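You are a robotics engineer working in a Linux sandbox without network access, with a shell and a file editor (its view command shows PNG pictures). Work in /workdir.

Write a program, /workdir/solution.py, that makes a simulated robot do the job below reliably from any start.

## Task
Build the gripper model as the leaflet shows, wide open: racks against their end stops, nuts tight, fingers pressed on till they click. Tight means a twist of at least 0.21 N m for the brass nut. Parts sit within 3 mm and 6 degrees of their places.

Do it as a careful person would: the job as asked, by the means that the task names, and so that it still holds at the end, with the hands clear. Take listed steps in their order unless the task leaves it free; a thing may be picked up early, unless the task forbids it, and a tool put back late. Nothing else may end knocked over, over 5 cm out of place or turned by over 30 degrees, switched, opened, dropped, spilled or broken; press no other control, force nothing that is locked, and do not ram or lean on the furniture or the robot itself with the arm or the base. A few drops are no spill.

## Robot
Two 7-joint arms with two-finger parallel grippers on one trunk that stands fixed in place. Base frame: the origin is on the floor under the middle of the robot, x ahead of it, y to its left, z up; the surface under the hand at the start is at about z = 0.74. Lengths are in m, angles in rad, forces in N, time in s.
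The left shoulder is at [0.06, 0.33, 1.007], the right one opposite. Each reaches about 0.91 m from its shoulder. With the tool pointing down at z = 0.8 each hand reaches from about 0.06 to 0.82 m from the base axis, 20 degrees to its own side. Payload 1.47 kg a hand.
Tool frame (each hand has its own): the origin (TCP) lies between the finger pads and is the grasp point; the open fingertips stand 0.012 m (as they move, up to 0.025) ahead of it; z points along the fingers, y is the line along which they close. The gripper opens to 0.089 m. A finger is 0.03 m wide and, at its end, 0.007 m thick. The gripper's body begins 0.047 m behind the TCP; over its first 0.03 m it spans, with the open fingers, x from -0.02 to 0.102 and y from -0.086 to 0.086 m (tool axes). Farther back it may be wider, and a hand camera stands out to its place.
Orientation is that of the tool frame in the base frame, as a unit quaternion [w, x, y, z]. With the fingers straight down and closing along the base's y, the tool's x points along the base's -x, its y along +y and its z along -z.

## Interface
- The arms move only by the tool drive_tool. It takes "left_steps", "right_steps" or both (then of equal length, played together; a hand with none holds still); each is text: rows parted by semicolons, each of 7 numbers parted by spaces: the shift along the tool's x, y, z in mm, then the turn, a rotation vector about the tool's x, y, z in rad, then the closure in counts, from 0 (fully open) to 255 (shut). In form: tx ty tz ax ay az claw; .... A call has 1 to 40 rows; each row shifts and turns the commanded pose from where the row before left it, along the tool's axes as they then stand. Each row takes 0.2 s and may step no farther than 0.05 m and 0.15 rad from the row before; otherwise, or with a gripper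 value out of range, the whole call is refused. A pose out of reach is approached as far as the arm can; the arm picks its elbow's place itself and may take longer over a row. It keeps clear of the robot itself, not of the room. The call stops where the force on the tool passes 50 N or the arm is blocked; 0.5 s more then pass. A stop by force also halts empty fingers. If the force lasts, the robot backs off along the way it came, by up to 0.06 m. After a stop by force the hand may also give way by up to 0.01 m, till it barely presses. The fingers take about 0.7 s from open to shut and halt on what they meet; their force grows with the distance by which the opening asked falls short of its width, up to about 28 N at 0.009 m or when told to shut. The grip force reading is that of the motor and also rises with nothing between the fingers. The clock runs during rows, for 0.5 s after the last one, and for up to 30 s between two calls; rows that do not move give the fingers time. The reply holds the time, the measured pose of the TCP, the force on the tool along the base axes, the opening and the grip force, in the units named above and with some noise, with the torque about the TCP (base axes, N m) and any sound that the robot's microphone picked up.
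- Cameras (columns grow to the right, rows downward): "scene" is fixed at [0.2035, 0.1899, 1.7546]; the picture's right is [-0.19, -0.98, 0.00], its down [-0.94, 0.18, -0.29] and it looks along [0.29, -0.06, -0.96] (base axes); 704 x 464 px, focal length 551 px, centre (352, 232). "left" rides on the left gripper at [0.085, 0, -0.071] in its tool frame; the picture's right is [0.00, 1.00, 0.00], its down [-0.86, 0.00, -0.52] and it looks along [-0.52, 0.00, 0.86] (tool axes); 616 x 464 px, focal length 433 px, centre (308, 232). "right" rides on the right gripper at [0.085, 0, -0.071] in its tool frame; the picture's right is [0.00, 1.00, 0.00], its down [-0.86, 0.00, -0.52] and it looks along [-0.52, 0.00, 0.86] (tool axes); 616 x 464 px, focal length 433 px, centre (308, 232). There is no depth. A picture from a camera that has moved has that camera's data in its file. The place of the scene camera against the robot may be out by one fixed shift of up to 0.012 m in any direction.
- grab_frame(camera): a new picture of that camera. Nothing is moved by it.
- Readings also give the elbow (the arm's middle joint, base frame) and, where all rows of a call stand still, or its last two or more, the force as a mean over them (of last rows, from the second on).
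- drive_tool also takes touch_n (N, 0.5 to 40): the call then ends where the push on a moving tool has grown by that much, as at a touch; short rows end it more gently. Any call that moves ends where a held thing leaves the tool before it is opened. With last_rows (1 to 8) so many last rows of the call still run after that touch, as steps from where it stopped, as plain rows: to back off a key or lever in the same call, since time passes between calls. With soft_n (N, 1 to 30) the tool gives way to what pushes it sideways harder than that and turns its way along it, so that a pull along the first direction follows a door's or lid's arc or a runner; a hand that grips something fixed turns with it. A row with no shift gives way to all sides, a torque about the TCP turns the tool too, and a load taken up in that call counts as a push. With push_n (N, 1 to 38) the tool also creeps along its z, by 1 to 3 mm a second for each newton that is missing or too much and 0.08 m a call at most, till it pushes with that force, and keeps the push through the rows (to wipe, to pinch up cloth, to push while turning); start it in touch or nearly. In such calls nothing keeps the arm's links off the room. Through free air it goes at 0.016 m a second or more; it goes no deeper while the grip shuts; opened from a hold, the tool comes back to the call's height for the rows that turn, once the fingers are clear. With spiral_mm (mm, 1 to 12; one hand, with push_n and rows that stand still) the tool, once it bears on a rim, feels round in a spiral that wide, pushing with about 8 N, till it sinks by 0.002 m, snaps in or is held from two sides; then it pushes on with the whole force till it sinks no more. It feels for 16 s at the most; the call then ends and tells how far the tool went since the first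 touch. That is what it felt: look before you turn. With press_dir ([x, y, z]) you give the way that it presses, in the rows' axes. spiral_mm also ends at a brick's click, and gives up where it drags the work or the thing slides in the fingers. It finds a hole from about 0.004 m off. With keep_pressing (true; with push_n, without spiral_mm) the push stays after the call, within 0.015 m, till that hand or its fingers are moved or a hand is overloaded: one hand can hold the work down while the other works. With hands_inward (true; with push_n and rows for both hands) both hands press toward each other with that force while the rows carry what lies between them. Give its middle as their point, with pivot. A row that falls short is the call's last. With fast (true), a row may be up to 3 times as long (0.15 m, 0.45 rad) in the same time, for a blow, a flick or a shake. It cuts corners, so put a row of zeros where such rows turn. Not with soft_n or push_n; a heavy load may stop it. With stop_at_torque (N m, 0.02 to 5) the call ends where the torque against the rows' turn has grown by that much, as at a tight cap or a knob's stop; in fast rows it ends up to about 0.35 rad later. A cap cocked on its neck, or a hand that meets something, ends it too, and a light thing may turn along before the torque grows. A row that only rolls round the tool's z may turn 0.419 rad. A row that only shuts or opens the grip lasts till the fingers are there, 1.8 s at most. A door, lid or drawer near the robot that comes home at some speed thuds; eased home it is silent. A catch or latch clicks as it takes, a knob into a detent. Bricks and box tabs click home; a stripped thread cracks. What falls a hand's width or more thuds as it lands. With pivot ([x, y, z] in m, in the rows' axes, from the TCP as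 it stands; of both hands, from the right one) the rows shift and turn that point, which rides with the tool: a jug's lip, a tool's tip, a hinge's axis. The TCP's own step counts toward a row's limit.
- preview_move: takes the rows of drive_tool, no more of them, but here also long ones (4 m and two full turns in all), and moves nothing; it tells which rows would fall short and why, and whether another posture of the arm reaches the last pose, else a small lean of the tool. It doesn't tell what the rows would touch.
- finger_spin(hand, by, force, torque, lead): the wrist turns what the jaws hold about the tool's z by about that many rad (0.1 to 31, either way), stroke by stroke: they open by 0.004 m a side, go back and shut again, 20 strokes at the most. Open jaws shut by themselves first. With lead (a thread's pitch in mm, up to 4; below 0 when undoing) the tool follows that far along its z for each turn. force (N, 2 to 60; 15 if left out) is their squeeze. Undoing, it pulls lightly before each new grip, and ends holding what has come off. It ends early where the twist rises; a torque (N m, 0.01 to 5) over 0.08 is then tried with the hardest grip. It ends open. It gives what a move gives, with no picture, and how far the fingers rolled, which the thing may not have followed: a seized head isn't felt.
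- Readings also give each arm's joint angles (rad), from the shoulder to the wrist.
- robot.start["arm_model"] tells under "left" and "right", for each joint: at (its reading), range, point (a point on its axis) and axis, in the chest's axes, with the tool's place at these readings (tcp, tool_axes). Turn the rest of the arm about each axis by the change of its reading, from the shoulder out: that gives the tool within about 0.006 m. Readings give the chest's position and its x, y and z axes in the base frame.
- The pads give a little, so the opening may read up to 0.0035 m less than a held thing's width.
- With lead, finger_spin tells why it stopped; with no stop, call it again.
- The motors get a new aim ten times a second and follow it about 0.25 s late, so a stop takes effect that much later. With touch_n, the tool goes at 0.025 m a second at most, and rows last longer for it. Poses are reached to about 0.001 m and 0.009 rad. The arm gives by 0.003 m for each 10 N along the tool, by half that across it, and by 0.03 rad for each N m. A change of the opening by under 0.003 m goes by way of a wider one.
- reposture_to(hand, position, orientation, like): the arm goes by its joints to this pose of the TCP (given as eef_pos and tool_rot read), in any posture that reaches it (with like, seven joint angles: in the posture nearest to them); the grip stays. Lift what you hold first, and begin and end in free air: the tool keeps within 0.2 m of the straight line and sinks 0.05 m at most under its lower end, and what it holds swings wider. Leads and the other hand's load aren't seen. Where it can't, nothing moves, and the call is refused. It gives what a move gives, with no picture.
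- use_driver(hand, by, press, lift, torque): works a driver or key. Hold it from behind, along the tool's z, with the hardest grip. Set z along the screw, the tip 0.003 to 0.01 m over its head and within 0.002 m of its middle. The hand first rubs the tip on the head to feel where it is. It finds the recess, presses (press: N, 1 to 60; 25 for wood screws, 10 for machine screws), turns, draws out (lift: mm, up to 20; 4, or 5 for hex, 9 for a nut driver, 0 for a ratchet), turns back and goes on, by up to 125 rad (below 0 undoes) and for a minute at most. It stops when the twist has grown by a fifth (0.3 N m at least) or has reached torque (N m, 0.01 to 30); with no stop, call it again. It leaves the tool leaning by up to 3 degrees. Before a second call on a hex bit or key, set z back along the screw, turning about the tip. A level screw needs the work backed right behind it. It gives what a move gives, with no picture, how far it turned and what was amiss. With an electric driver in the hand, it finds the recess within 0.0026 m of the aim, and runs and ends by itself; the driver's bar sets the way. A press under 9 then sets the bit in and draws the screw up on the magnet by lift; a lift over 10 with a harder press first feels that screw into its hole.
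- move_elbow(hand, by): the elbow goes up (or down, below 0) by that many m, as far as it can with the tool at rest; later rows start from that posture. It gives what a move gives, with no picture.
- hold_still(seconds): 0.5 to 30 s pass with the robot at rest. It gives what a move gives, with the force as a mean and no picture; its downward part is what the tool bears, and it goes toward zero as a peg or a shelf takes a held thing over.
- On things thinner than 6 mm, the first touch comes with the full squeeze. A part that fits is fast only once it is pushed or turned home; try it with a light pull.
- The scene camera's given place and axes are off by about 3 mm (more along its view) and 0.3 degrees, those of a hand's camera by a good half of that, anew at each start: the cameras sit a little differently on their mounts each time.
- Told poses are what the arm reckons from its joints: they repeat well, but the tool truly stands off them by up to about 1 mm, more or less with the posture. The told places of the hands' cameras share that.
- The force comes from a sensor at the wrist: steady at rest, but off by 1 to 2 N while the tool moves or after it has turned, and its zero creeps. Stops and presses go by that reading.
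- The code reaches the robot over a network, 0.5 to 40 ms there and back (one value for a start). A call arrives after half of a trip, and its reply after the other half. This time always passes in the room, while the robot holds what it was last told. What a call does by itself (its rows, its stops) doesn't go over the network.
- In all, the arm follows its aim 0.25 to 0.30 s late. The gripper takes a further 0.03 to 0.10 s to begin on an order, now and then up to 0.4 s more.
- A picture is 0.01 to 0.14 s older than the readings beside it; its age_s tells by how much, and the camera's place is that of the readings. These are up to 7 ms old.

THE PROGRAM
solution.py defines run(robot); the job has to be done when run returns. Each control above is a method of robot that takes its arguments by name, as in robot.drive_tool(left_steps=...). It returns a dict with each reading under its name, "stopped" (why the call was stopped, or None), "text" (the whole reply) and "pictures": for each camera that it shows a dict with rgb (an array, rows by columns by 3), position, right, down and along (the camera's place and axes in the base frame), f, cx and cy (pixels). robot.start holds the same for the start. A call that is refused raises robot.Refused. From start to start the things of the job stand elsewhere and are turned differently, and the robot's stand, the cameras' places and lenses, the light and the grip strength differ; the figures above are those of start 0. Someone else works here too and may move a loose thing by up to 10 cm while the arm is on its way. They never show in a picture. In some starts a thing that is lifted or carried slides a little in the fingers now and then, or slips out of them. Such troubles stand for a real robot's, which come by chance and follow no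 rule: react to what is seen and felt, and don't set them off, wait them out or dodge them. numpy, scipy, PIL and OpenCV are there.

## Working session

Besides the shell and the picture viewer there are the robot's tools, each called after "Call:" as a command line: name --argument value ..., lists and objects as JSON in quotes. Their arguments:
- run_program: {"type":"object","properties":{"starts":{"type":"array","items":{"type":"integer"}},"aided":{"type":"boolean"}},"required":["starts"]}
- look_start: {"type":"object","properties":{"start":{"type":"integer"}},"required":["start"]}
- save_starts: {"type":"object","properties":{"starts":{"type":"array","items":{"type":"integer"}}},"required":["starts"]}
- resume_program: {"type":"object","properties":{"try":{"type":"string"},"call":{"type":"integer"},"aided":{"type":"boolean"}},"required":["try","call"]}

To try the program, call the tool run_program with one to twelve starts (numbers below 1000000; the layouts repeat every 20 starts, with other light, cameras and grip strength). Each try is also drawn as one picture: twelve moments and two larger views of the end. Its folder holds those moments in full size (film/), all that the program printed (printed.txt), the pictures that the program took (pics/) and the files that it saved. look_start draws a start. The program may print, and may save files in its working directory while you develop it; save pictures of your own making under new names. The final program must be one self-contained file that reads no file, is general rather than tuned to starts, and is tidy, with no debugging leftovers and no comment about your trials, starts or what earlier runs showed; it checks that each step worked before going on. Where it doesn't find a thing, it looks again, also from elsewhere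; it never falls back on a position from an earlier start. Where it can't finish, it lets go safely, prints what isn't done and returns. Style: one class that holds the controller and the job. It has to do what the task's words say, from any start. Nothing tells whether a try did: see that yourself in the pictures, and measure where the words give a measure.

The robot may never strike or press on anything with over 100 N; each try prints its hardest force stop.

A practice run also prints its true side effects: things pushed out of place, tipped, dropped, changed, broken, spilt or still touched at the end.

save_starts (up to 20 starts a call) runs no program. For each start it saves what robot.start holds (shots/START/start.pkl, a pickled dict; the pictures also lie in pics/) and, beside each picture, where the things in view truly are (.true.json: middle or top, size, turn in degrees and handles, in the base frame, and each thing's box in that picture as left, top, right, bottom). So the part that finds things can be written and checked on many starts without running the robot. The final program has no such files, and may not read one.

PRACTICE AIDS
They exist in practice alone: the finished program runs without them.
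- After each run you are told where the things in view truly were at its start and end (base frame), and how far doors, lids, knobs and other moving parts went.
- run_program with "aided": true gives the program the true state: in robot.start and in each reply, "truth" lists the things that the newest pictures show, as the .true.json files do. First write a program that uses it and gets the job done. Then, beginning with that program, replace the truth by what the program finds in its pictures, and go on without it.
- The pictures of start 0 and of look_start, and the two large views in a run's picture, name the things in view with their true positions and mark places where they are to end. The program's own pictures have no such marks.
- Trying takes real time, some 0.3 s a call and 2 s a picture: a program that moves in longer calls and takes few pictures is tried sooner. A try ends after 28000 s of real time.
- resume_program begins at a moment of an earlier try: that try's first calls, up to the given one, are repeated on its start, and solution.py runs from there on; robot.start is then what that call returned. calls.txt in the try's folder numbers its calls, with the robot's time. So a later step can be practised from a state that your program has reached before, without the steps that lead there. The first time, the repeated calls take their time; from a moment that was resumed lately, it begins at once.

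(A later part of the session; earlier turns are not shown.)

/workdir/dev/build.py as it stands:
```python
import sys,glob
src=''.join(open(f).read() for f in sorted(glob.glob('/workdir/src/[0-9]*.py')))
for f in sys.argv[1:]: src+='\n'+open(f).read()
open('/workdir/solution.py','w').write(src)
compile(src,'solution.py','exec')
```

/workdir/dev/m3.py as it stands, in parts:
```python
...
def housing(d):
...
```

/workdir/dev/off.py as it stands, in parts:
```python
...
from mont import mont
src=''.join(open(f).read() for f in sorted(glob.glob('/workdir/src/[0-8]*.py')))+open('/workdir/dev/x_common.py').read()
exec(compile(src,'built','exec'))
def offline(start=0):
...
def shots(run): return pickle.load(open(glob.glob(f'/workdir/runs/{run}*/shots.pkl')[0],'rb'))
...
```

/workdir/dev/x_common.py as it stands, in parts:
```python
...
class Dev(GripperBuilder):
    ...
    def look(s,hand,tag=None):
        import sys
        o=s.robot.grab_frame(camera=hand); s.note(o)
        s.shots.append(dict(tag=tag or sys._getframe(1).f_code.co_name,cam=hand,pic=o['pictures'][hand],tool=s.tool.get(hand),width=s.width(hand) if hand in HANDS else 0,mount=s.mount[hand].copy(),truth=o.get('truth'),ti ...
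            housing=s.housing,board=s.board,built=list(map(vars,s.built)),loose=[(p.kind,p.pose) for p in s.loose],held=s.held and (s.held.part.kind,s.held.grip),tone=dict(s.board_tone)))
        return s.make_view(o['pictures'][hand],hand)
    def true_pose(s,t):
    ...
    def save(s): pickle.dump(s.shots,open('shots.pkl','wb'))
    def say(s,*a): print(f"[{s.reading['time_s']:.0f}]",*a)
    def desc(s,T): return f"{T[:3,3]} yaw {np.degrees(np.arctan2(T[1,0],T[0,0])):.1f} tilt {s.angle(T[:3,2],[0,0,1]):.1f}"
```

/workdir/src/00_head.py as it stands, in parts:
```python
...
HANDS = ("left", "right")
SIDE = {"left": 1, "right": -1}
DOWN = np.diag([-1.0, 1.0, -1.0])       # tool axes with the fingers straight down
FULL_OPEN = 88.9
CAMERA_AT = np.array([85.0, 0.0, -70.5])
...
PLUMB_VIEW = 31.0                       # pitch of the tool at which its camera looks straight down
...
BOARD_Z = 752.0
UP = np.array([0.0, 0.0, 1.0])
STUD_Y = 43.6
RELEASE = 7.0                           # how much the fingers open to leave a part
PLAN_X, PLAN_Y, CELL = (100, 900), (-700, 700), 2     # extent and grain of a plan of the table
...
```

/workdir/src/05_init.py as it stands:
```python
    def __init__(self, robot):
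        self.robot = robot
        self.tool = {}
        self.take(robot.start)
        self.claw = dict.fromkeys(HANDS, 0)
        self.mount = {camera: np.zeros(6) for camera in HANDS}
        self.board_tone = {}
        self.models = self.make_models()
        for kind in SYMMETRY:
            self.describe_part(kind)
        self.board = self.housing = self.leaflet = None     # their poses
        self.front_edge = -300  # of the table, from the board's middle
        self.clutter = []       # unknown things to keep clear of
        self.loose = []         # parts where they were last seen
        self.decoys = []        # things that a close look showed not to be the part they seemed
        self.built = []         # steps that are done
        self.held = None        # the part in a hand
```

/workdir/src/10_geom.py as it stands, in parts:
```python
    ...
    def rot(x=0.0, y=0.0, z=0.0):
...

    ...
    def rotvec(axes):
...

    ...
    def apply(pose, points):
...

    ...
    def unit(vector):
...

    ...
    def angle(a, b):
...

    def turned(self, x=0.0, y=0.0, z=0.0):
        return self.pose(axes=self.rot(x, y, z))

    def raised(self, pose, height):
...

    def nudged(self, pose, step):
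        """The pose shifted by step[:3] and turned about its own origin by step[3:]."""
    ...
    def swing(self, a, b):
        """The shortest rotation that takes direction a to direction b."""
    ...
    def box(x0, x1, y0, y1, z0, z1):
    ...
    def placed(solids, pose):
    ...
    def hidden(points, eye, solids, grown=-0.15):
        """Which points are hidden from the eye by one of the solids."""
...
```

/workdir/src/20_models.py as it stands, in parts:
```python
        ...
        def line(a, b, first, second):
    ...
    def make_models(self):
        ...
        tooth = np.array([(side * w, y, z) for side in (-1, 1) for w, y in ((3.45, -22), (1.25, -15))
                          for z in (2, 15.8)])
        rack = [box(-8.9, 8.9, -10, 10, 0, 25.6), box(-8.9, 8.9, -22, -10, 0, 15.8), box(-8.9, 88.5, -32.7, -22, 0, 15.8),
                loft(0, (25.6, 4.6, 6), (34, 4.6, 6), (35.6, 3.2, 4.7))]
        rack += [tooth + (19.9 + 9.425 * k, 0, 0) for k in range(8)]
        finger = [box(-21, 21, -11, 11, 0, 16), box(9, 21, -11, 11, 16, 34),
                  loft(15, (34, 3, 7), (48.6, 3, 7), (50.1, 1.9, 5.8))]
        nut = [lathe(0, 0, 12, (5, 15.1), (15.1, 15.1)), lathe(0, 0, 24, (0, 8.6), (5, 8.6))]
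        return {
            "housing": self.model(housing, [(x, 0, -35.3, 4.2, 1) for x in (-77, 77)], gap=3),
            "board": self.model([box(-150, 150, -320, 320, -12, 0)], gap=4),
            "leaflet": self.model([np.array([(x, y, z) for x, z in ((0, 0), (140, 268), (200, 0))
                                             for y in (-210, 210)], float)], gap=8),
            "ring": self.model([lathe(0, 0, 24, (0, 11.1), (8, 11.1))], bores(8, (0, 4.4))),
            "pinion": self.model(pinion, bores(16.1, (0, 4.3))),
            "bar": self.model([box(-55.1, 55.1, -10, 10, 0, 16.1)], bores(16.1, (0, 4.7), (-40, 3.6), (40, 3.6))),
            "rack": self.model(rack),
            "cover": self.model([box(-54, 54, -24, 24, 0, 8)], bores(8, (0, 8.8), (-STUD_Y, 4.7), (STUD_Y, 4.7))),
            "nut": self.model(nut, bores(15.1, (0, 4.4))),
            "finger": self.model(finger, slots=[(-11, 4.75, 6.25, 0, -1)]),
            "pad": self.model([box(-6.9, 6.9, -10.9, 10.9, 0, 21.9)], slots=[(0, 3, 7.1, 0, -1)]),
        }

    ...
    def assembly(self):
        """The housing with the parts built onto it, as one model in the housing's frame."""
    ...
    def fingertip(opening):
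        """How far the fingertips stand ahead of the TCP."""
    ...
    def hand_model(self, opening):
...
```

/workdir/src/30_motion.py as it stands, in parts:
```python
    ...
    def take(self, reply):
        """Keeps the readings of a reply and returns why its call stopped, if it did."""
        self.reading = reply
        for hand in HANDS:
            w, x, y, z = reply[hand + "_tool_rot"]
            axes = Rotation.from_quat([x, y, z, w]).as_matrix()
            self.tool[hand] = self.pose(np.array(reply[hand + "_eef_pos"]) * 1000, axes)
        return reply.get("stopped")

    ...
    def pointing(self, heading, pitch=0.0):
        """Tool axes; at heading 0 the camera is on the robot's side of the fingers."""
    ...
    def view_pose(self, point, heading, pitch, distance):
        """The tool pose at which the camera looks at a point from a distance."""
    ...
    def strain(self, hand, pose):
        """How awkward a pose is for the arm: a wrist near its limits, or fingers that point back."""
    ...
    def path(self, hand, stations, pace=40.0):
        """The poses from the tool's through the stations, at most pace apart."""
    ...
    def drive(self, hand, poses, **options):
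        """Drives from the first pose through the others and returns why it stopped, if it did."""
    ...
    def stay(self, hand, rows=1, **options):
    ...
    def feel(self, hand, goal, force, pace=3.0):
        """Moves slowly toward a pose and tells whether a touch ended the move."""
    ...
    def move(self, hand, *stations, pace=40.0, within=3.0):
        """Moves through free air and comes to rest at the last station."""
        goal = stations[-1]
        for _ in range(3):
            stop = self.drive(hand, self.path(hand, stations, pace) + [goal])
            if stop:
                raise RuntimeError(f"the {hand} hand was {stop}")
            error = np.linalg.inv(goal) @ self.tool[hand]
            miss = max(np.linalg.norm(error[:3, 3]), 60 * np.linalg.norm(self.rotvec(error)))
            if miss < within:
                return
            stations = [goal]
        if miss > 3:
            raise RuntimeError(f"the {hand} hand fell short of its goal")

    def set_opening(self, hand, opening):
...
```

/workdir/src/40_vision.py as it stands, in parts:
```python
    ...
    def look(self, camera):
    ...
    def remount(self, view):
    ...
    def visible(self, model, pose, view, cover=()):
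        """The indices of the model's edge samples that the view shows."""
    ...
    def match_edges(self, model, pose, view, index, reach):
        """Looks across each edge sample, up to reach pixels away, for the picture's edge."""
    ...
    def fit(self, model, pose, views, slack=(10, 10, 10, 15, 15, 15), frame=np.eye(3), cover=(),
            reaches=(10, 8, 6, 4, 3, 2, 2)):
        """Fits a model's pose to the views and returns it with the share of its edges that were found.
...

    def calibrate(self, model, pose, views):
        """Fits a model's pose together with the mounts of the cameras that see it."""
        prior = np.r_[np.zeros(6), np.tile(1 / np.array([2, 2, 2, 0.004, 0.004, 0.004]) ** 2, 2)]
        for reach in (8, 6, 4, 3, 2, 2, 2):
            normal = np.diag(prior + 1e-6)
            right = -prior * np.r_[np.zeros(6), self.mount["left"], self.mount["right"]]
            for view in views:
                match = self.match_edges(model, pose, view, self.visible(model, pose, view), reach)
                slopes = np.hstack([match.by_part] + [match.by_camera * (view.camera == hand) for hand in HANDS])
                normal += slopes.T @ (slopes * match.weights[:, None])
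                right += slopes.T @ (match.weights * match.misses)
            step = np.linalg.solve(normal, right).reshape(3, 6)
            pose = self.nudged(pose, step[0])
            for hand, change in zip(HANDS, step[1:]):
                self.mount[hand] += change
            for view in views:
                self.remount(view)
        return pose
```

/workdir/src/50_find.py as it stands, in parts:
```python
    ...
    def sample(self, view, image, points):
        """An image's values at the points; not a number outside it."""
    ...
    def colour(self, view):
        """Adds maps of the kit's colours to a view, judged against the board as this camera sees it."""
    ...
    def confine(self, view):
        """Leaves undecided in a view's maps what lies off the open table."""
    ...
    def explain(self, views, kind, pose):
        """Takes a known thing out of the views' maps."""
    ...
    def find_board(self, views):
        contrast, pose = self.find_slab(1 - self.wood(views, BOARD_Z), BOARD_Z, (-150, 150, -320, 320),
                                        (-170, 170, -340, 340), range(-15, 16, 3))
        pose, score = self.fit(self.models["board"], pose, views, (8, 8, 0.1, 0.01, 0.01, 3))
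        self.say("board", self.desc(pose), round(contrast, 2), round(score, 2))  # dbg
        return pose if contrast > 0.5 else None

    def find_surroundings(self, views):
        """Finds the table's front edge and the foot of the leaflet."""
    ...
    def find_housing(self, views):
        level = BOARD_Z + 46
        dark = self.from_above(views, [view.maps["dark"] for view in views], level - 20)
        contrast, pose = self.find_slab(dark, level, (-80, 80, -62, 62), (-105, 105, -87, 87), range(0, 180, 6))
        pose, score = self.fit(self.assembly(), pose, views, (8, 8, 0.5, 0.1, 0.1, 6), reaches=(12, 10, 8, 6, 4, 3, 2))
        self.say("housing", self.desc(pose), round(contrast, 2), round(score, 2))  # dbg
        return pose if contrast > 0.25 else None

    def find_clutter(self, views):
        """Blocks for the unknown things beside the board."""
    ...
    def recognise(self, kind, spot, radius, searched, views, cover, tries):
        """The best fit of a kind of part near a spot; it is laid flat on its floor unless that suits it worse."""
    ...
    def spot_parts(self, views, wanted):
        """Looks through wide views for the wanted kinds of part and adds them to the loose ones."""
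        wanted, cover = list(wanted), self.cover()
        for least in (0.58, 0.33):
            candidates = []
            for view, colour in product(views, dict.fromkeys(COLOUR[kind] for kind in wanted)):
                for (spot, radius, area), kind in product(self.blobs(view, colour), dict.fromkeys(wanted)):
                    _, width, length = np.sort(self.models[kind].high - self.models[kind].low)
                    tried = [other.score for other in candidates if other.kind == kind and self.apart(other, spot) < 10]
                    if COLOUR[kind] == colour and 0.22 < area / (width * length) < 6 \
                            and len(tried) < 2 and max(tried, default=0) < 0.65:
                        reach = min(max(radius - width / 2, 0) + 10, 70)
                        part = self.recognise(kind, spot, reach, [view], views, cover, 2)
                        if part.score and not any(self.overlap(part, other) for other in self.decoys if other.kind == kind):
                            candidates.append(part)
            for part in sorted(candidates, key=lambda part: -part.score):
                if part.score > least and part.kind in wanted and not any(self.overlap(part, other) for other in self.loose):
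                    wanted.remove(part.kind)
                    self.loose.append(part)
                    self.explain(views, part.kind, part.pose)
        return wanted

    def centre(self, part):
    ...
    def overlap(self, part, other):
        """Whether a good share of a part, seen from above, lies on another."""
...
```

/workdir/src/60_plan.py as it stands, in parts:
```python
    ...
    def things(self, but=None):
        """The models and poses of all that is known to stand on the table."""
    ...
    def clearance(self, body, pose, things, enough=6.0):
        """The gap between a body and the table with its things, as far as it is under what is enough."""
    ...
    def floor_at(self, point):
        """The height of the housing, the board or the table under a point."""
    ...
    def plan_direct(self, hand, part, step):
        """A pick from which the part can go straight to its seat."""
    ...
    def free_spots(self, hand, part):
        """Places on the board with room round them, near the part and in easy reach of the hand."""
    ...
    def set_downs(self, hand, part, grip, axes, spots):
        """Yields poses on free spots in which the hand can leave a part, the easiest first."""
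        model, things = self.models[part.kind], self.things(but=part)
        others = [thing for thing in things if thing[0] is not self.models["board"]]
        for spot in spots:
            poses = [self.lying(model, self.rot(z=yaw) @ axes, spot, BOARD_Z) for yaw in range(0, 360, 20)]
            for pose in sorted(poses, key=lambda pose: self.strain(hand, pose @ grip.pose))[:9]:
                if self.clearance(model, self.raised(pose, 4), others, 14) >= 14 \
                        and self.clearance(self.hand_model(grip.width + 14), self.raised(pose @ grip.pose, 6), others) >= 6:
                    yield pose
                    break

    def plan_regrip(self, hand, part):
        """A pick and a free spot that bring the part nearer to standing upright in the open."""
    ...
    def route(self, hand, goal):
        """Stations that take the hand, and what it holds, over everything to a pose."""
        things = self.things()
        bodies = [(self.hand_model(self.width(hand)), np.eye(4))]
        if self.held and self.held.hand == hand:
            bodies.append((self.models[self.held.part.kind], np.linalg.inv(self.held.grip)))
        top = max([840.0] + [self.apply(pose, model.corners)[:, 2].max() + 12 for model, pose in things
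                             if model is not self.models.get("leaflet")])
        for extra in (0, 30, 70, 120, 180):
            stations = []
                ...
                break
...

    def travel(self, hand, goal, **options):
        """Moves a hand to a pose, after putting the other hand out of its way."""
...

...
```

View /workdir/v/a.png

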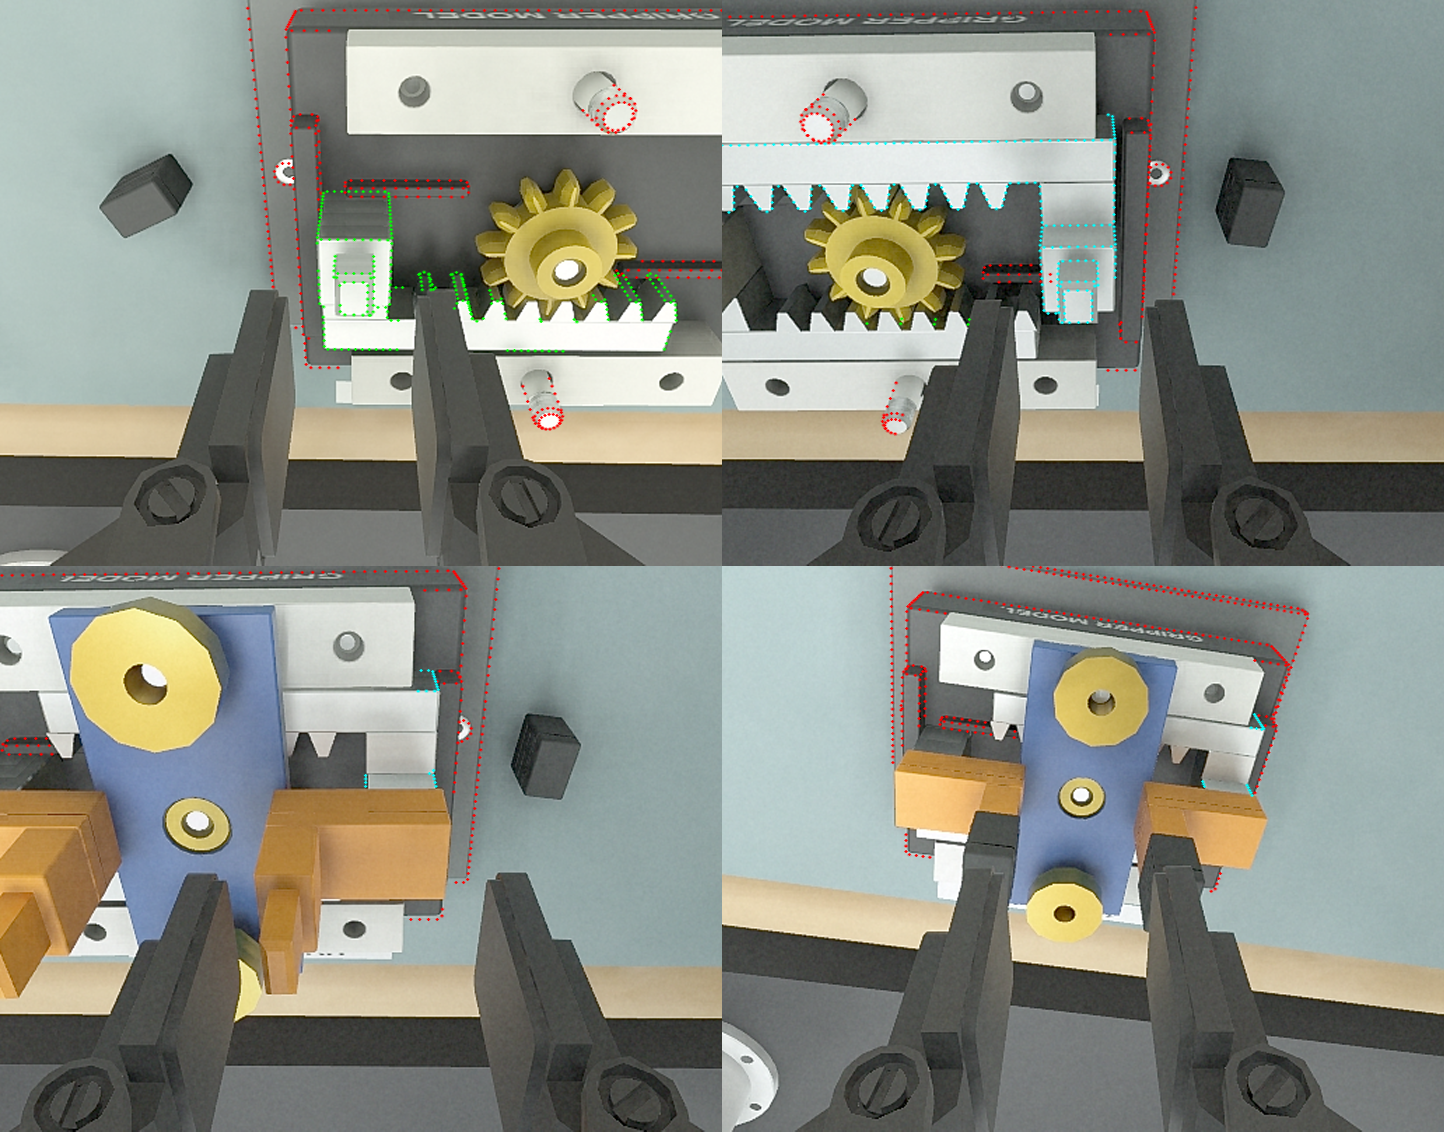

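```bash
cd /workdir; cat > src/65_look.py <<'E'

    # ------------------------------------------------------------------- looking

    def look_at(self, hand, point, heading, pitch, distance):
        """A view of a point, if the hand has room there and can reach."""
        self.park(OTHER[hand])
        pose = self.view_pose(point, heading, pitch, distance)
        if self.clearance(self.hand_model(FULL_OPEN), pose, self.things(), 18) < 18 or not self.reaches(hand, [pose]):
            return None
        self.travel(hand, pose)
        if self.claw[hand] and not self.held:
            self.set_opening(hand, FULL_OPEN)
        return self.look(hand)

    def look_from(self, hand, point, cover, suits):
        """The easiest near view of a point from a direction that suits."""
        def effort(option):
            pose = self.view_pose(point, *option)
            turn = np.linalg.norm(self.rotvec(pose[:3, :3].T @ self.tool[hand][:3, :3]))
            return self.strain(hand, pose) + abs(option[1] - 8) / 25 + option[2] / 100 + turn / 8

        for option in sorted(product(range(0, 360, 20), (-8, 8, 20, PLUMB_VIEW), (190, 260)), key=effort):
            eye = self.apply(self.view_pose(point, *option), CAMERA_AT)
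            if suits(self.unit(eye - point)) and not self.hidden(point[None], eye, cover, 0.5)[0]:
                view = self.look_at(hand, point, *option)
                if view:
                    return view
        return None

    def close_views(self, hand, point, cover):
        """Two near views of a point from different sides."""
        first = self.look_from(hand, point, cover, lambda way: True)
        second = first and self.look_from(
            hand, point, cover, lambda way: self.angle(way, first.pose[:3, 3] - point) > 30)
        if not second:
            raise RuntimeError(f"the {hand} hand cannot get a close look")
        return [first, second]

    def survey(self, shift):
        """Wide views of the board and the table round it."""
        views = []
        for hand, (x, y, pitch) in product(HANDS, ((-125, 110, 15), (-125, 320, 15), (70, 320, 36), (70, 110, 36))):
            point = self.apply(self.board, np.add((x, y * SIDE[hand], 0), (*shift, 0)))
            views.append(self.look_at(hand, point, 180, pitch, 390))
        return [self.colour(view) for view in views if view]

    def set_up(self):
        """Finds the board, the housing and the parts, and calibrates the cameras."""
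        for shift in SURVEY_SHIFTS:
            views = [self.look_at(hand, np.array([470 + 2 * shift[0], 50 + 190 * SIDE[hand] + 2 * shift[1], BOARD_Z]),
                                  180, PLUMB_VIEW, 480) for hand in HANDS[::-1]]
            self.board = self.find_board([view for view in views if view])
            if self.board is None:
                continue
            views = [self.colour(view) for view in views if view] + self.survey(shift)
            self.find_surroundings(views)
            self.housing = self.find_housing([self.confine(view) for view in views])
            if self.housing is not None:
                break
        else:
            raise RuntimeError("the board with the housing was not found")
        around = [self.look_at(hand, self.housing[:3, 3] + 10 * UP, SIDE[hand] * heading, pitch, distance)
                  for hand, (heading, pitch, distance) in product(HANDS[::-1], CALIBRATION_VIEWS)]
        self.calibrate([view for view in around if view])
        for view in views:
            self.remount(view)
        self.board, _ = self.fit(self.models["board"], self.board, views, (4, 4, 0.01, 0.001, 0.001, 1))
        self.take_stock(views)

    def take_stock(self, views):
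        """Finds all parts that are still to be fitted, and whatever else lies about."""
        self.loose = []
        self.explain(views, "housing", self.housing)
        for step in self.built:
            self.explain(views, step.kind, self.housing @ step.seat)
        missing = self.spot_parts(views, [step.kind for step in self.to_do])
        self.clutter = self.find_clutter(views)
        self.say("stock", [(p.kind, round(float(p.score), 2)) for p in self.loose], "missing", missing)  # dbg

    def search_again(self):
        """Looks over the whole table anew, each time from a little elsewhere."""
        self.searches += 1
        views = [self.confine(view) for view in self.survey(SURVEY_SHIFTS[self.searches % len(SURVEY_SHIFTS)])]
        self.refind_housing(views)
        self.take_stock(views)

    def refind_housing(self, views):
        """Keeps the housing's pose unless wide views show it elsewhere."""
        found = self.find_housing(views)
        if found is not None:
            found = min(found, found @ self.turned(z=180), key=lambda pose: self.offset(pose, self.housing)[1])
            if max(self.offset(found, self.housing)) > 4:
                self.housing = found

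    def inspect(self, hand, part, least):
        """Takes a close look at a loose part and tells whether it is there."""
        middle, cover = self.centre(part), self.cover(but=part)
        views = [self.colour(view) for view in self.close_views(hand, middle, cover)]
        self.explain(views, "housing", self.housing)
        spot = np.r_[middle[:2], self.floor_at(middle)]
        found = self.recognise(part.kind, spot, 20, views, views, cover, 8)
        self.say("inspect", hand, part.kind, round(found.score, 2), found.score and self.desc(found.pose))  # dbg
        if found.score < least:
            return False
        vars(part).update(vars(found))
        if part.kind == "pad":
            self.find_slot(hand, part, cover)
        return True

    def slot_shade(self, pose, views):
        """How dark the middle of a pad's underside is against its rim, if a view shows that face."""
        grid = np.array(list(product(np.arange(-5.5, 5.6, 0.5), np.arange(-9.5, 9.6, 0.5), [0])))
        middle, rim = (np.abs(grid[:, :2]) < (2.2, 5.5)).all(1), (np.abs(grid[:, :2]) > (4, 8.2)).any(1)
        view = min(views, key=lambda view: self.angle(-pose[:3, 2], view.pose[:3, 3] - pose[:3, 3]))
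        if self.angle(-pose[:3, 2], view.pose[:3, 3] - pose[:3, 3]) > 66:
            return None
        grey = self.sample(view, view.rgb.mean(2, dtype=np.float32), self.apply(pose, grid[None]))[0]
        return (np.nanmean(grey[middle]) + 2) / (np.nanmean(grey[rim]) + 2)

    def find_slot(self, hand, part, cover):
        """Looks at a pad's narrow faces until it is clear which of them has the slot."""
        middle = self.pose(self.models["pad"].middle)
        options = [part.pose @ middle @ self.turned(x=90 * k) @ np.linalg.inv(middle) for k in range(4)]
        for k, pose in enumerate(options):
            shade = self.slot_shade(pose, part.views)
            if shade is None and pose[2, 2] < 0.5 and k < 3:
                view = self.look_from(hand, pose[:3, 3], cover, lambda way: self.angle(way, -pose[:3, 2]) < 60)
                part.views += [view] * bool(view)
            shades = [self.slot_shade(option, part.views) or SLOT_SHADE for option in options]
            if min(shades) < SLOT_SHADE:
                break
        self.say("slot", np.round(shades, 2), len(part.views))  # dbg
        part.pose = options[np.argmin(shades)]

    def still_there(self, part, view):
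        """Refines a loose part's pose with one more view, unless that shows it gone."""
        model, cover = self.models[part.kind], self.cover(but=part)
        lying_flat = max((part.pose[:3, :3] @ rest[2])[2] for rest in model.rests) > 0.9995
        slack = (2, 2, 0.1, 0.02, 0.02, 3) if lying_flat else (2, 2, 2, 2, 2, 3)
        part.pose, _ = self.fit(model, part.pose, part.views + [view], slack, cover=cover, reaches=(4, 3, 2, 2))
        pose, score = self.fit(model, part.pose, [view], slack, cover=cover, reaches=(5, 3, 2))
        self.say("pre", np.round(self.offset(pose, part.pose), 1), round(score, 2))  # dbg
        return score > 0.25

    def track_housing(self, views):
        """Follows the housing, with what is built on it, in near views; tells whether they show it there."""
        pose, score = self.fit(self.assembly(), self.housing, views, (4, 4, 0.5, 0.05, 0.05, 3),
                               reaches=(12, 9, 6, 4, 3, 2, 2))
        self.say("track", (pose - self.housing)[:3, 3] @ views[-1].tool[:3, :3], self.desc(pose), round(score, 2))  # dbg
        if score > 0.25:
            self.housing = self.pose(pose[:3, 3], self.swing(pose[:3, 2], UP) @ pose[:3, :3])
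        return score > 0.25

    def measure(self, step, views):
        """Where a part sits on the housing, at its seat's height, and how well the views bear that out."""
        cover = [planes for other in self.built if other is not step
                 for planes in self.placed(self.models[other.kind].planes, self.housing @ other.seat)]
        cover += self.placed(self.models["housing"].planes, self.housing)
        pose, score = self.fit(self.models[step.kind], self.housing @ step.seat, views, (1.5, 1, 0.02, 0.02, 0.02, 8),
                               self.housing, cover, (9, 6, 4, 3, 2, 2))
        self.say("measure", step.kind, self.desc(np.linalg.inv(self.housing) @ pose), round(score, 2))  # dbg
        return np.linalg.inv(self.housing) @ pose, score
E
cat > src/70_handle.py <<'E'

    # ------------------------------------------------------------------ handling

    def pick(self, plan):
        """Takes a part, after a last look at it from just above."""
        hand, part, grip = plan.hand, plan.part, plan.grip
        self.set_opening(hand, grip.width + plan.play)
        self.travel(hand, plan.tool @ self.pose((0, 0, -45)))
        if not self.still_there(part, self.look(hand)):
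            raise RuntimeError(f"the {part.kind} has moved")
        tool = part.pose @ grip.pose @ self.pose((0, -self.jaw_offset(hand), 0))
        if self.feel(hand, tool, 5, pace=5) and self.offset(self.tool[hand], tool)[0] > 2.5:
            raise RuntimeError(f"the fingers met something on their way to the {part.kind}")
        self.set_opening(hand, 0)
        self.say("gripped", round(self.width(hand), 1), "of", grip.width, "off", (np.linalg.inv(tool) @ self.tool[hand])[:3, 3], self.force(hand))  # dbg
        if not -2.5 < self.width(hand) - grip.width < 1.6:
            self.let_go(hand, grip.width + plan.play)
            raise RuntimeError(f"the fingers did not close well on the {part.kind}")
        missed = np.linalg.inv(tool) @ self.tool[hand]
        self.loose.remove(part)
        self.held = Record(hand=hand, part=part, width=grip.width, planned=grip.pose,
                           pose=grip.pose @ self.pose((missed[0, 3], -self.jaw_offset(hand), missed[2, 3])))
        self.move(hand, self.raised(self.tool[hand], 20), pace=10)

    def jaw_offset(self, hand):
        """Where along the tool's y the camera has seen the middle of the jaws."""
        return np.median(self.jaw_offsets[hand] or [0])

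    def holds(self):
        return self.width(self.held.hand) > self.held.width - 3

    def let_go(self, hand, opening):
        """Opens the fingers and draws them back."""
        self.set_opening(hand, opening)
        self.held = None
        self.move(hand, self.tool[hand] @ self.pose((0, 0, -35)), pace=8)

    def look_past(self):
        """Takes a view with the hand that holds a part, and finds how the part sits in the fingers now."""
        held = self.held
        if not self.holds():
            raise RuntimeError(f"the {held.part.kind} slipped out")
        view, model = self.look(held.hand), self.models[held.part.kind]
        tool = view.tool
        guess = tool @ np.linalg.inv(held.pose)
        pose, score = self.fit(model, guess, [view], (1.5, 1, 0.04, 0.05, 0.1, 0.3), tool, reaches=(6, 4, 3, 2, 2))
        slid, better = self.fit(model, guess, [view], (5, 1, 5, 0.05, 8, 0.3), tool, reaches=(16, 12, 8, 6, 4, 3, 2, 2))
        self.say("hold", (pose - guess)[:3, 3] @ tool[:3, :3], round(score, 2), "free", (slid - guess)[:3, 3] @ tool[:3, :3], np.degrees(self.rotvec(slid @ np.linalg.inv(guess))) @ tool[:3, :3], round(better, 2))  # dbg
        if better > score + 0.15:
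            pose = slid
        held.pose = np.linalg.inv(pose) @ tool
        if held.part.kind != "pad" and score > 0.45:
            self.jaw_offsets[held.hand].append((np.linalg.inv(held.pose) @ held.planned)[1, 3])
        view.fingers += self.placed(model.planes, pose)
        return view

    def set_down(self, pose):
        """Leaves the held part standing at a pose on the board."""
        held = self.held
        hand = held.hand
        self.travel(hand, self.raised(pose @ held.pose, 22))
        self.look_past()
        self.move(hand, self.raised(pose @ held.pose, 7), pace=10)
        self.feel(hand, self.raised(pose @ held.pose, -4), 2.5, pace=1.2)
        self.say("set down", (self.tool[hand] - pose @ held.pose)[:3, 3], self.force(hand))  # dbg
        held.part.pose = pose
        self.loose.append(held.part)
        self.let_go(hand, held.width + 14)

    def hover(self, step, symmetry, heights):
        """Brings the held part just over its seat by sight and returns the tool's pose at the seat."""
        held, views = self.held, []
        hand, rise = held.hand, step.entry - step.seat[2, 3]

        def over(height):
            return self.housing @ self.raised(step.seat @ symmetry, rise + height) @ held.pose

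        for height in heights:
            if height > 20:
                self.travel(hand, over(height))
            else:
                self.move(hand, over(height), pace=15)
            views.append(self.look_past())
            if not self.track_housing(views):
                raise RuntimeError("the housing is not where it was")
            if step.carrier:
                seat, score = self.measure(step.carrier, views)
                if score > 0.35:
                    step.carrier.seat = seat
                step.seat = step.carrier.seat @ step.on_carrier
        self.move(hand, over(6), over(3), pace=3, within=0.5)
        return over(-rise)

    def above(self, hand, goal):
        return self.tool[hand][2, 3] - goal[2, 3]

    def sink(self, hand, goal, force):
        """Lowers the tool toward a pose, and a little beyond, until it meets a force; tells what height is left."""
        start = self.raised(goal, self.above(hand, goal) - 1)
        self.drive(hand, self.path(hand, [start, self.raised(goal, -2 - 0.35 * force)], 2.5), touch_n=force)
        self.say("sink", force, (self.tool[hand] - goal)[:3, 3], self.force(hand), self.reading[hand + "_torque"], self.sounds())  # dbg
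        return self.above(hand, goal)

    def here(self, hand, goal):
        """A goal moved sideways to where the tool is."""
        return self.raised(self.tool[hand], -self.above(hand, goal))

    def insert(self, step, symmetry):
        """Lowers the held part onto its seat, looking again and then feeling for the way where it catches."""
        hand, rise = self.held.hand, step.entry - step.seat[2, 3]
        for attempt in range(3):
            goal = self.hover(step, symmetry, (9,) if attempt else (36, 9))
            left = self.sink(hand, goal, 4 if step.kind == "nut" else 8)
            if step.kind == "nut":
                if left < rise + 3:
                    return goal
            elif left > SEATED and (attempt or left < rise - 3):
                stop = self.stay(hand, 3, push_n=9, spiral_mm=1.5 + attempt)
                self.say("spiral", (self.tool[hand] - goal)[:3, 3], stop)  # dbg
                left = self.sink(hand, self.here(hand, goal), 8)
            if not self.holds():
                raise RuntimeError(f"the {step.kind} slipped out")
            if left < SEATED:
                return self.here(hand, goal)
            self.move(hand, self.raised(self.here(hand, goal), rise + 4), pace=4)
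        raise RuntimeError(f"the {step.kind} does not go onto its seat")

    def screw_on(self, hand, goal):
        """Spins a nut that stands on its stud down and tightens it."""
        self.held = None
        for _ in range(4):
            stop = self.take(self.robot.finger_spin(hand=hand, by=31, lead=PITCH, torque=TIGHT))
            self.say("spin", (self.tool[hand] - goal)[:3, 3], self.force(hand), self.sounds())  # dbg
            if stop:
                break
        return "torque asked for" in str(stop) and self.above(hand, goal) < 4.5

    def click_on(self, hand, goal):
        """Presses a finger down until it is heard to click."""
        for force in (24, 32, 38):
            if self.clicked:
                break
            self.sink(hand, goal, force)
        return self.clicked

    def push_to_stop(self, hand, step):
        """Slides the rack under the held part outward against its end stop."""
        outward = -(self.housing @ step.seat)[:3, 0]
        start = self.tool[hand]
        self.feel(hand, self.pose(3.5 * outward + 0.6 * UP) @ start, 3, pace=0.7)
        self.say("pushed", (self.tool[hand] - start)[:3, 3] @ outward, self.force(hand) @ outward, self.sounds())  # dbg

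    def sounds(self):  # dbg
        return [line[:300] for line in self.reading["text"].split("\n") if not line.startswith(("left", "right", "chest", "time_s")) and "as was asked" not in line]  # dbg
E
cat > src/80_job.py <<'E'

    # ----------------------------------------------------------------------- job

    def steps(self):
        """The leaflet's steps: a part, its seat on the housing, and the height at which it first meets something."""
        steps = []
        for kind, count, at, yaw, entry in (
                ("ring", 1, (0, 0, 0), 0, 22.5), ("pinion", 1, (0, 0, 8), -2.6, 22.5),
                ("bar", 2, (0, STUD_Y, 0), 0, 32.2), ("rack", 2, (-52.9, 0.2, 0), 0, 16),
                ("cover", 1, (0, 0, 16), 90, 32.2), ("nut", 2, (0, STUD_Y, 24), 0, 32.2),
                ("finger", 2, (-43.1, 0, 26), 0, 35.6), ("pad", 2, (-28.1, 0, 60), 0, 76)):
            carriers = [step for step in steps if step.kind == {"finger": "rack", "pad": "finger"}.get(kind)]
            for k in range(count):
                seat = self.turned(z=180 * k) @ self.pose(at, self.rot(z=yaw))
                steps.append(Record(kind=kind, seat=seat, place=seat, entry=entry, carrier=carriers and carriers[k],
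                                    on_carrier=self.pose((11, 0, 26) if kind == "finger" else (15, 0, 34))))
        return steps

    def find(self, kind, attempt):
        """A loose part of a kind, seen from close by, and the hands in the order in which to try them."""
        for least in (0.5, 0.45, 0.4, 0.35):
            for part in [part for part in self.loose if part.kind == kind][:1]:
                hands = HANDS if (self.centre(part)[1] > self.board[1, 3] / 2) != (attempt % 3 == 2) else HANDS[::-1]
                if self.inspect(hands[0], part, least):
                    return part, hands
                self.decoys.append(part)
            self.search_again()
        raise LookupError(f"no {kind} was found")

    def take_for(self, step, attempt):
        """Picks up a part so that it can go to its seat, after setting it down otherwise where that is needed."""
        for _ in range(4):
            part, hands = self.find(step.kind, attempt)
            for hand in hands:
                self.park(OTHER[hand])
                plan = self.plan_direct(hand, part, step)
                if plan:
                    self.say("direct", hand, self.apply(plan.grip.pose, [0, 0, self.fingertip(plan.grip.width)]), plan.grip.width, plan.play, "lean", round(self.angle(plan.tool[:3, 2], -UP)))  # dbg
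                    self.pick(plan)
                    return np.linalg.inv(self.housing @ step.seat) @ plan.goal
                plan = self.plan_regrip(hand, part)
                if plan:
                    self.say("regrip", hand, self.apply(plan.grip.pose, [0, 0, self.fingertip(plan.grip.width)]), plan.grip.width, plan.play, "lean", round(self.angle(plan.tool[:3, 2], -UP)), "to", self.desc(plan.goal))  # dbg
                    self.pick(plan)
                    self.set_down(plan.goal)
                    self.loose.sort(key=lambda other: other is not part)
                    break
            else:
                break
        raise RuntimeError(f"there is no good grip on the {step.kind}")

    def fit_part(self, step, attempt):
        """Does one step of the leaflet and checks it."""
        symmetry = self.take_for(step, attempt)
        hand, width = self.held.hand, self.held.width
        self.clicked = False
        goal = self.insert(step, symmetry)
        fast = True
        if step.kind == "nut":
            fast = self.screw_on(hand, goal)
        if step.kind == "finger":
            fast = self.click_on(hand, goal)
        if step.kind in ("rack", "pad"):
            self.push_to_stop(hand, step)
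        self.let_go(hand, width + RELEASE)
        views = [self.look(hand)]
        self.track_housing(views)
        seat, score = self.measure(step, views)
        self.say("DONE", step.kind, fast)  # dbg
        if step.kind in ("rack", "finger", "pad"):
            step.seat = seat
        elif step.kind in ("pinion", "nut"):
            step.seat = self.pose(step.seat[:3, 3], seat[:3, :3])

    def recover(self):
        """Frees the hands after a mishap and finds everything again."""
        for hand in HANDS:
            if self.tool[hand][2, 3] < 900:
                self.move(hand, self.tool[hand] @ self.pose((0, 0, -45)), pace=8)
        held = self.held
        if held and self.holds():
            model = self.models[held.part.kind]
            axes = (self.tool[held.hand] @ np.linalg.inv(held.pose))[:3, :3]
            rest = max(model.rests, key=lambda rest: (axes @ rest[2])[2])
            for pose in self.set_downs(held.hand, held.part, held, rest, self.free_spots(held.hand, held.part)):
                if self.reaches(held.hand, [self.raised(pose @ held.pose, 70), pose @ held.pose]):
                    self.set_down(pose)
                    break
        self.held = None
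        self.search_again()

    def build(self):
        self.set_up()
        while self.to_do:
            for attempt in range(6):
                try:
                    if attempt:
                        self.recover()
                    self.fit_part(self.to_do[0], attempt)
                    break
                except (RuntimeError, self.robot.Refused) as trouble:
                    print(f"Trying again: {trouble}.")
            else:
                raise LookupError(f"the {self.to_do[0].kind} could not be fitted")
            self.built.append(self.to_do.pop(0))
        for hand in HANDS:
            self.park(hand)
E
python3 - <<'E'
def sub(f,a,b):
    s=open(f).read(); assert s.count(a)==1,(f,a,s.count(a)); open(f,'w').write(s.replace(a,b))
sub('src/00_head.py','''SIDE = {"left": 1, "right": -1}
''','''SIDE = {"left": 1, "right": -1}
OTHER = {"left": "right", "right": "left"}
''')
sub('src/00_head.py','''
PLAN_X''','''SEATED = 3.2                            # a part that comes this near to its seat has caught on nothing
PITCH = 1.25                            # of the studs' thread
TIGHT = 0.3                             # N m

SURVEY_SHIFTS = ((0, 0), (-30, 60), (30, -60), (-45, -30))
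CALIBRATION_VIEWS = ((180, 31, 280), (250, 10, 200), (95, 10, 200), (0, 0, 170), (-15, -20, 230))
SLOT_SHADE = 0.8                        # a pad's slot is darker than this share of the face round it
PLAN_X''')
sub('src/05_init.py','''        self.tool = {}
        self.take''','''        self.tool = {}
        self.clicked = False
        self.take''')
sub('src/05_init.py','''        self.board_tone = {}
''','''        self.jaw_offsets = {hand: [] for hand in HANDS}
        self.board_tone = {}
''')
sub('src/05_init.py','''        self.built = []         # steps that are done
''','''        self.searches = 0
        self.to_do, self.built = self.steps(), []
''')
sub('src/10_geom.py','''    def turned(self''','''    def offset(self, a, b):
        """The distance and the angle between two poses."""
        between = np.linalg.inv(a) @ b
        return np.linalg.norm(between[:3, 3]), np.degrees(np.linalg.norm(self.rotvec(between)))

    def turned(self''')
sub('src/20_models.py','''            "pad": self.model([box(-6.9, 6.9, -10.9, 10.9, 0, 21.9)], slots''','''            "pad": self.model(pad, slots''')
sub('src/20_models.py','''        return {
            "housing"''','''        pad = [box(-6.9, 6.9, -10.9, 10.9, 0, 16.4), box(-6, 6, -10, 10, 16, 17), box(-6.9, 6.9, -10.9, 10.9, 16.9, 21.9)]
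        return {
            "housing"''')
sub('src/30_motion.py','''        self.reading = reply
''','''        self.reading = reply
        self.clicked |= "snap" in reply.get("text", "")
''')
sub('src/30_motion.py','''            error = np.linalg.inv(goal) @ self.tool[hand]
            miss = max(np.linalg.norm(error[:3, 3]), 60 * np.linalg.norm(self.rotvec(error)))
''','''            miss = max(self.offset(goal, self.tool[hand]))
''')
s=open('src/40_vision.py').read(); i=s.index('    def calibrate')
open('src/40_vision.py','w').write(s[:i]+'''    def calibrate(self, views):
        """Fits the housing's place on the board together with the mounts of the cameras that see it."""
        model, pose = self.models["housing"], self.housing
        prior = 1 / np.r_[100, 100, 1e-3, 1e-5, 1e-5, 1, np.tile([2, 2, 2, 0.004, 0.004, 0.004], 2)] ** 2
        for reach in (18, 14, 10, 8, 6, 4, 3, 2, 2, 2):
            normal = np.diag(prior)
            right = -prior * np.r_[np.zeros(6), self.mount["left"], self.mount["right"]]
            for view in views:
                match = self.match_edges(model, pose, view, self.visible(model, pose, view), reach)
                slopes = np.hstack([match.by_part] + [match.by_camera * (view.camera == hand) for hand in HANDS])
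                normal += slopes.T @ (slopes * match.weights[:, None])
                right += slopes.T @ (match.weights * match.misses)
            step = np.linalg.solve(normal, right).reshape(3, 6)
            pose = self.nudged(pose, step[0])
            for hand, change in zip(HANDS, step[1:]):
                self.mount[hand] += change
            for view in views:
                self.remount(view)
        self.housing = pose
        self.say("calibrated", self.desc(pose), {h: m * (1, 1, 1, 57, 57, 57) for h, m in self.mount.items()}, [round(float(self.fit(model, pose, [v], (.001,) * 6, reaches=(2,))[1]), 2) for v in views])  # dbg
''')
sub('src/50_find.py','''views, (8, 8, 0.5, 0.1, 0.1, 6), reaches''','''views, (8, 8, 0.001, 0.001, 0.001, 6), reaches''')
sub('src/50_find.py','''views, (8, 8, 0.1, 0.01, 0.01, 3))''','''views, (8, 8, 0.001, 0.001, 0.001, 3))''')
sub('src/50_find.py','''                        if part.score and not any(self.overlap(part, other) for other in self.decoys if other.kind == kind):
                            candidates.append(part)
''','''                        if part.score:
                            doubts = sum(self.overlap(part, other) for other in self.decoys if other.kind == kind)
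                            part.score += 0.12 * (kind == "pinion") - 0.15 * min(doubts, 2)
                            candidates.append(part)
''')
sub('src/50_find.py','for least in (0.58, 0.33):','for least in (0.62, 0.25):')
sub('src/60_plan.py','''        others = [thing for thing in things if thing[0] is not self.models["board"]]
''','''        others = things[1:]
''')
sub('src/60_plan.py','np.linalg.inv(self.held.grip)','np.linalg.inv(self.held.pose)')
sub('src/60_plan.py','''self.models.get("leaflet")''','''self.models["leaflet"]''')
s=open('src/60_plan.py').read(); i=s.index('    def travel')
open('src/60_plan.py','w').write(s[:i]+'''    def travel(self, hand, goal):
        self.move(hand, *self.route(hand, goal))

    def park(self, hand):
        """Puts a hand out of the way."""
        pose = self.pose((300, 470 * SIDE[hand], 1060), self.pointing(150 * SIDE[hand]))
        if self.offset(self.tool[hand], pose)[0] > 20:
            self.travel(hand, pose)
''')
sub('dev/x_common.py','self' if 0 else "held=s.held and (s.held.part.kind,s.held.grip)","held=s.held and (s.held.part.kind,s.held.pose),leaflet=s.leaflet,edge=s.front_edge")
sub('dev/x_common.py',"built=list(map(vars,s.built))","built=[dict(kind=t.kind,seat=t.seat) for t in s.built]")
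sub('dev/x_common.py',"tag=tag or sys._getframe(1).f_code.co_name","tag=tag or '<'.join(n for n in (sys._getframe(k).f_code.co_name for k in range(1,5)) if n not in('look_at','look_from','close_views'))+' '+getattr(s,'what','')")
E
cat > dev/x_data.py <<'E'
def run(robot):
    b=Dev(robot)
    try:
        b.set_up()
        for part in sorted(b.loose,key=lambda p:-b.centre(p)[1]):
            if part.kind=='cover': continue
            b.what=part.kind
            hand='left' if b.centre(part)[1]>b.board[1,3]/2 else 'right'
            try: b.inspect(hand,part,0.4)
            except RuntimeError as e: b.say('TROUBLE',e)
    finally: b.save()
E
python3 dev/build.py dev/x_common.py dev/x_data.py; cd dev; cat > m8.py <<'E'
from off import *
b=offline(); S=shots('004'); S2=shots('014')
def mk(d): return b.model([b.box(-6.9,6.9,-10.9,10.9,0,d['z']-d['g']/2),b.box(-6,6,-10,10,14,19),b.box(-6.9,6.9,-10.9,10.9,d['z']+d['g']/2,d['h'])])
for i in (70,75,69,74):
    s=S2[i]; v=view(b,s); t=min([t for t in s['truth'] if 'pad' in t['name']],key=lambda t:np.linalg.norm(np.array(t['centre'])*1000-v.tool[:3,3]))
    P=b.true_pose(t)
    for z in (16,16.5,17,17.5,18):
        m=mk(dict(z=z,g=.6,h=21.9)); Q,sc=b.fit(m,P,[v],(1.5,1,.04,.05,.1,.3),v.tool,reaches=(6,4,3,2,2)); F,s2=b.fit(m,P,[v],(5,1,5,.05,8,.3),v.tool,reaches=(16,12,8,6,4,3,2,2))
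        print(i,z,(Q-P)[:3,3]@v.tool[:3,:3],round(sc,2),(F-P)[:3,3]@v.tool[:3,:3],round(b.offset(F,P)[1],1),round(s2,2))
E
python3 m8.py
```

```text
70 16 [-0.52  0.03 -0.01] 0.28 [ 2.01 -0.   -2.22] 2.3 0.56
70 16.5 [-0.4   0.03 -0.01] 0.29 [ 1.83 -0.   -2.22] 1.0 0.57
70 17 [-0.01  0.   -0.  ] 0.42 [ 1.68 -0.   -2.26] 0.3 0.56
70 17.5 [ 0.06 -0.01  0.  ] 0.39 [ 1.58 -0.   -2.36] 1.6 0.56
70 18 [ 0.19 -0.01  0.  ] 0.44 [ 1.54  0.   -2.51] 2.9 0.54
75 16 [-0.54 -0.01  0.  ] 0.4 [-1.19 -0.    1.43] 4.7 0.59
75 16.5 [-0.55 -0.01  0.  ] 0.46 [-0.93 -0.    0.95] 3.1 0.59
75 17 [-0.55 -0.01  0.  ] 0.54 [-0.69 -0.    0.42] 1.3 0.55
75 17.5 [-0.39 -0.01  0.  ] 0.54 [-0.41 -0.   -0.2 ] 1.0 0.56
75 18 [-0.36 -0.01  0.  ] 0.46 [-0.1   0.   -0.78] 2.5 0.54
69 16 [0.74 0.87 0.  ] 0.65 [0.67 0.85 0.1 ] 0.1 0.64
69 16.5 [0.75 0.87 0.  ] 0.67 [0.69 0.85 0.03] 0.0 0.66
69 17 [ 0.8   0.93 -0.  ] 0.67 [ 1.09  0.94 -0.62] 0.1 0.65
69 17.5 [ 0.83  0.93 -0.  ] 0.66 [ 1.15  0.94 -0.62] 0.3 0.63
69 18 [ 0.82  0.93 -0.  ] 0.67 [ 1.66  0.94 -0.17] 6.8 0.56
74 16 [-0.67 -0.87  0.  ] 0.64 [-0.73 -0.86 -0.07] 0.4 0.65
74 16.5 [-0.61 -0.86  0.  ] 0.66 [-0.69 -0.86 -0.11] 0.7 0.67
74 17 [-0.56 -0.86  0.  ] 0.64 [-0.64 -0.86 -0.17] 0.8 0.67
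74 17.5 [-0.58 -0.86  0.  ] 0.64 [-0.67 -0.86 -0.1 ] 0.6 0.66
74 18 [-0.54 -0.87  0.  ] 0.65 [-0.67 -0.87 -0.13] 0.8 0.67
```

```bash
cd /workdir; sed -i 's/10.9, 0, 16.4), box(-6, 6, -10, 10, 16, 17), box(-6.9, 6.9, -10.9, 10.9, 16.9, 21.9)/10.9, 0, 16.8), box(-6, 6, -10, 10, 16, 18), box(-6.9, 6.9, -10.9, 10.9, 17.4, 21.9)/' src/20_models.py; python3 dev/build.py dev/x_common.py dev/x_data.py; python3 -m pyflakes solution.py 2>&1 | head
```

```text
python3.13: No module named pyflakes
```

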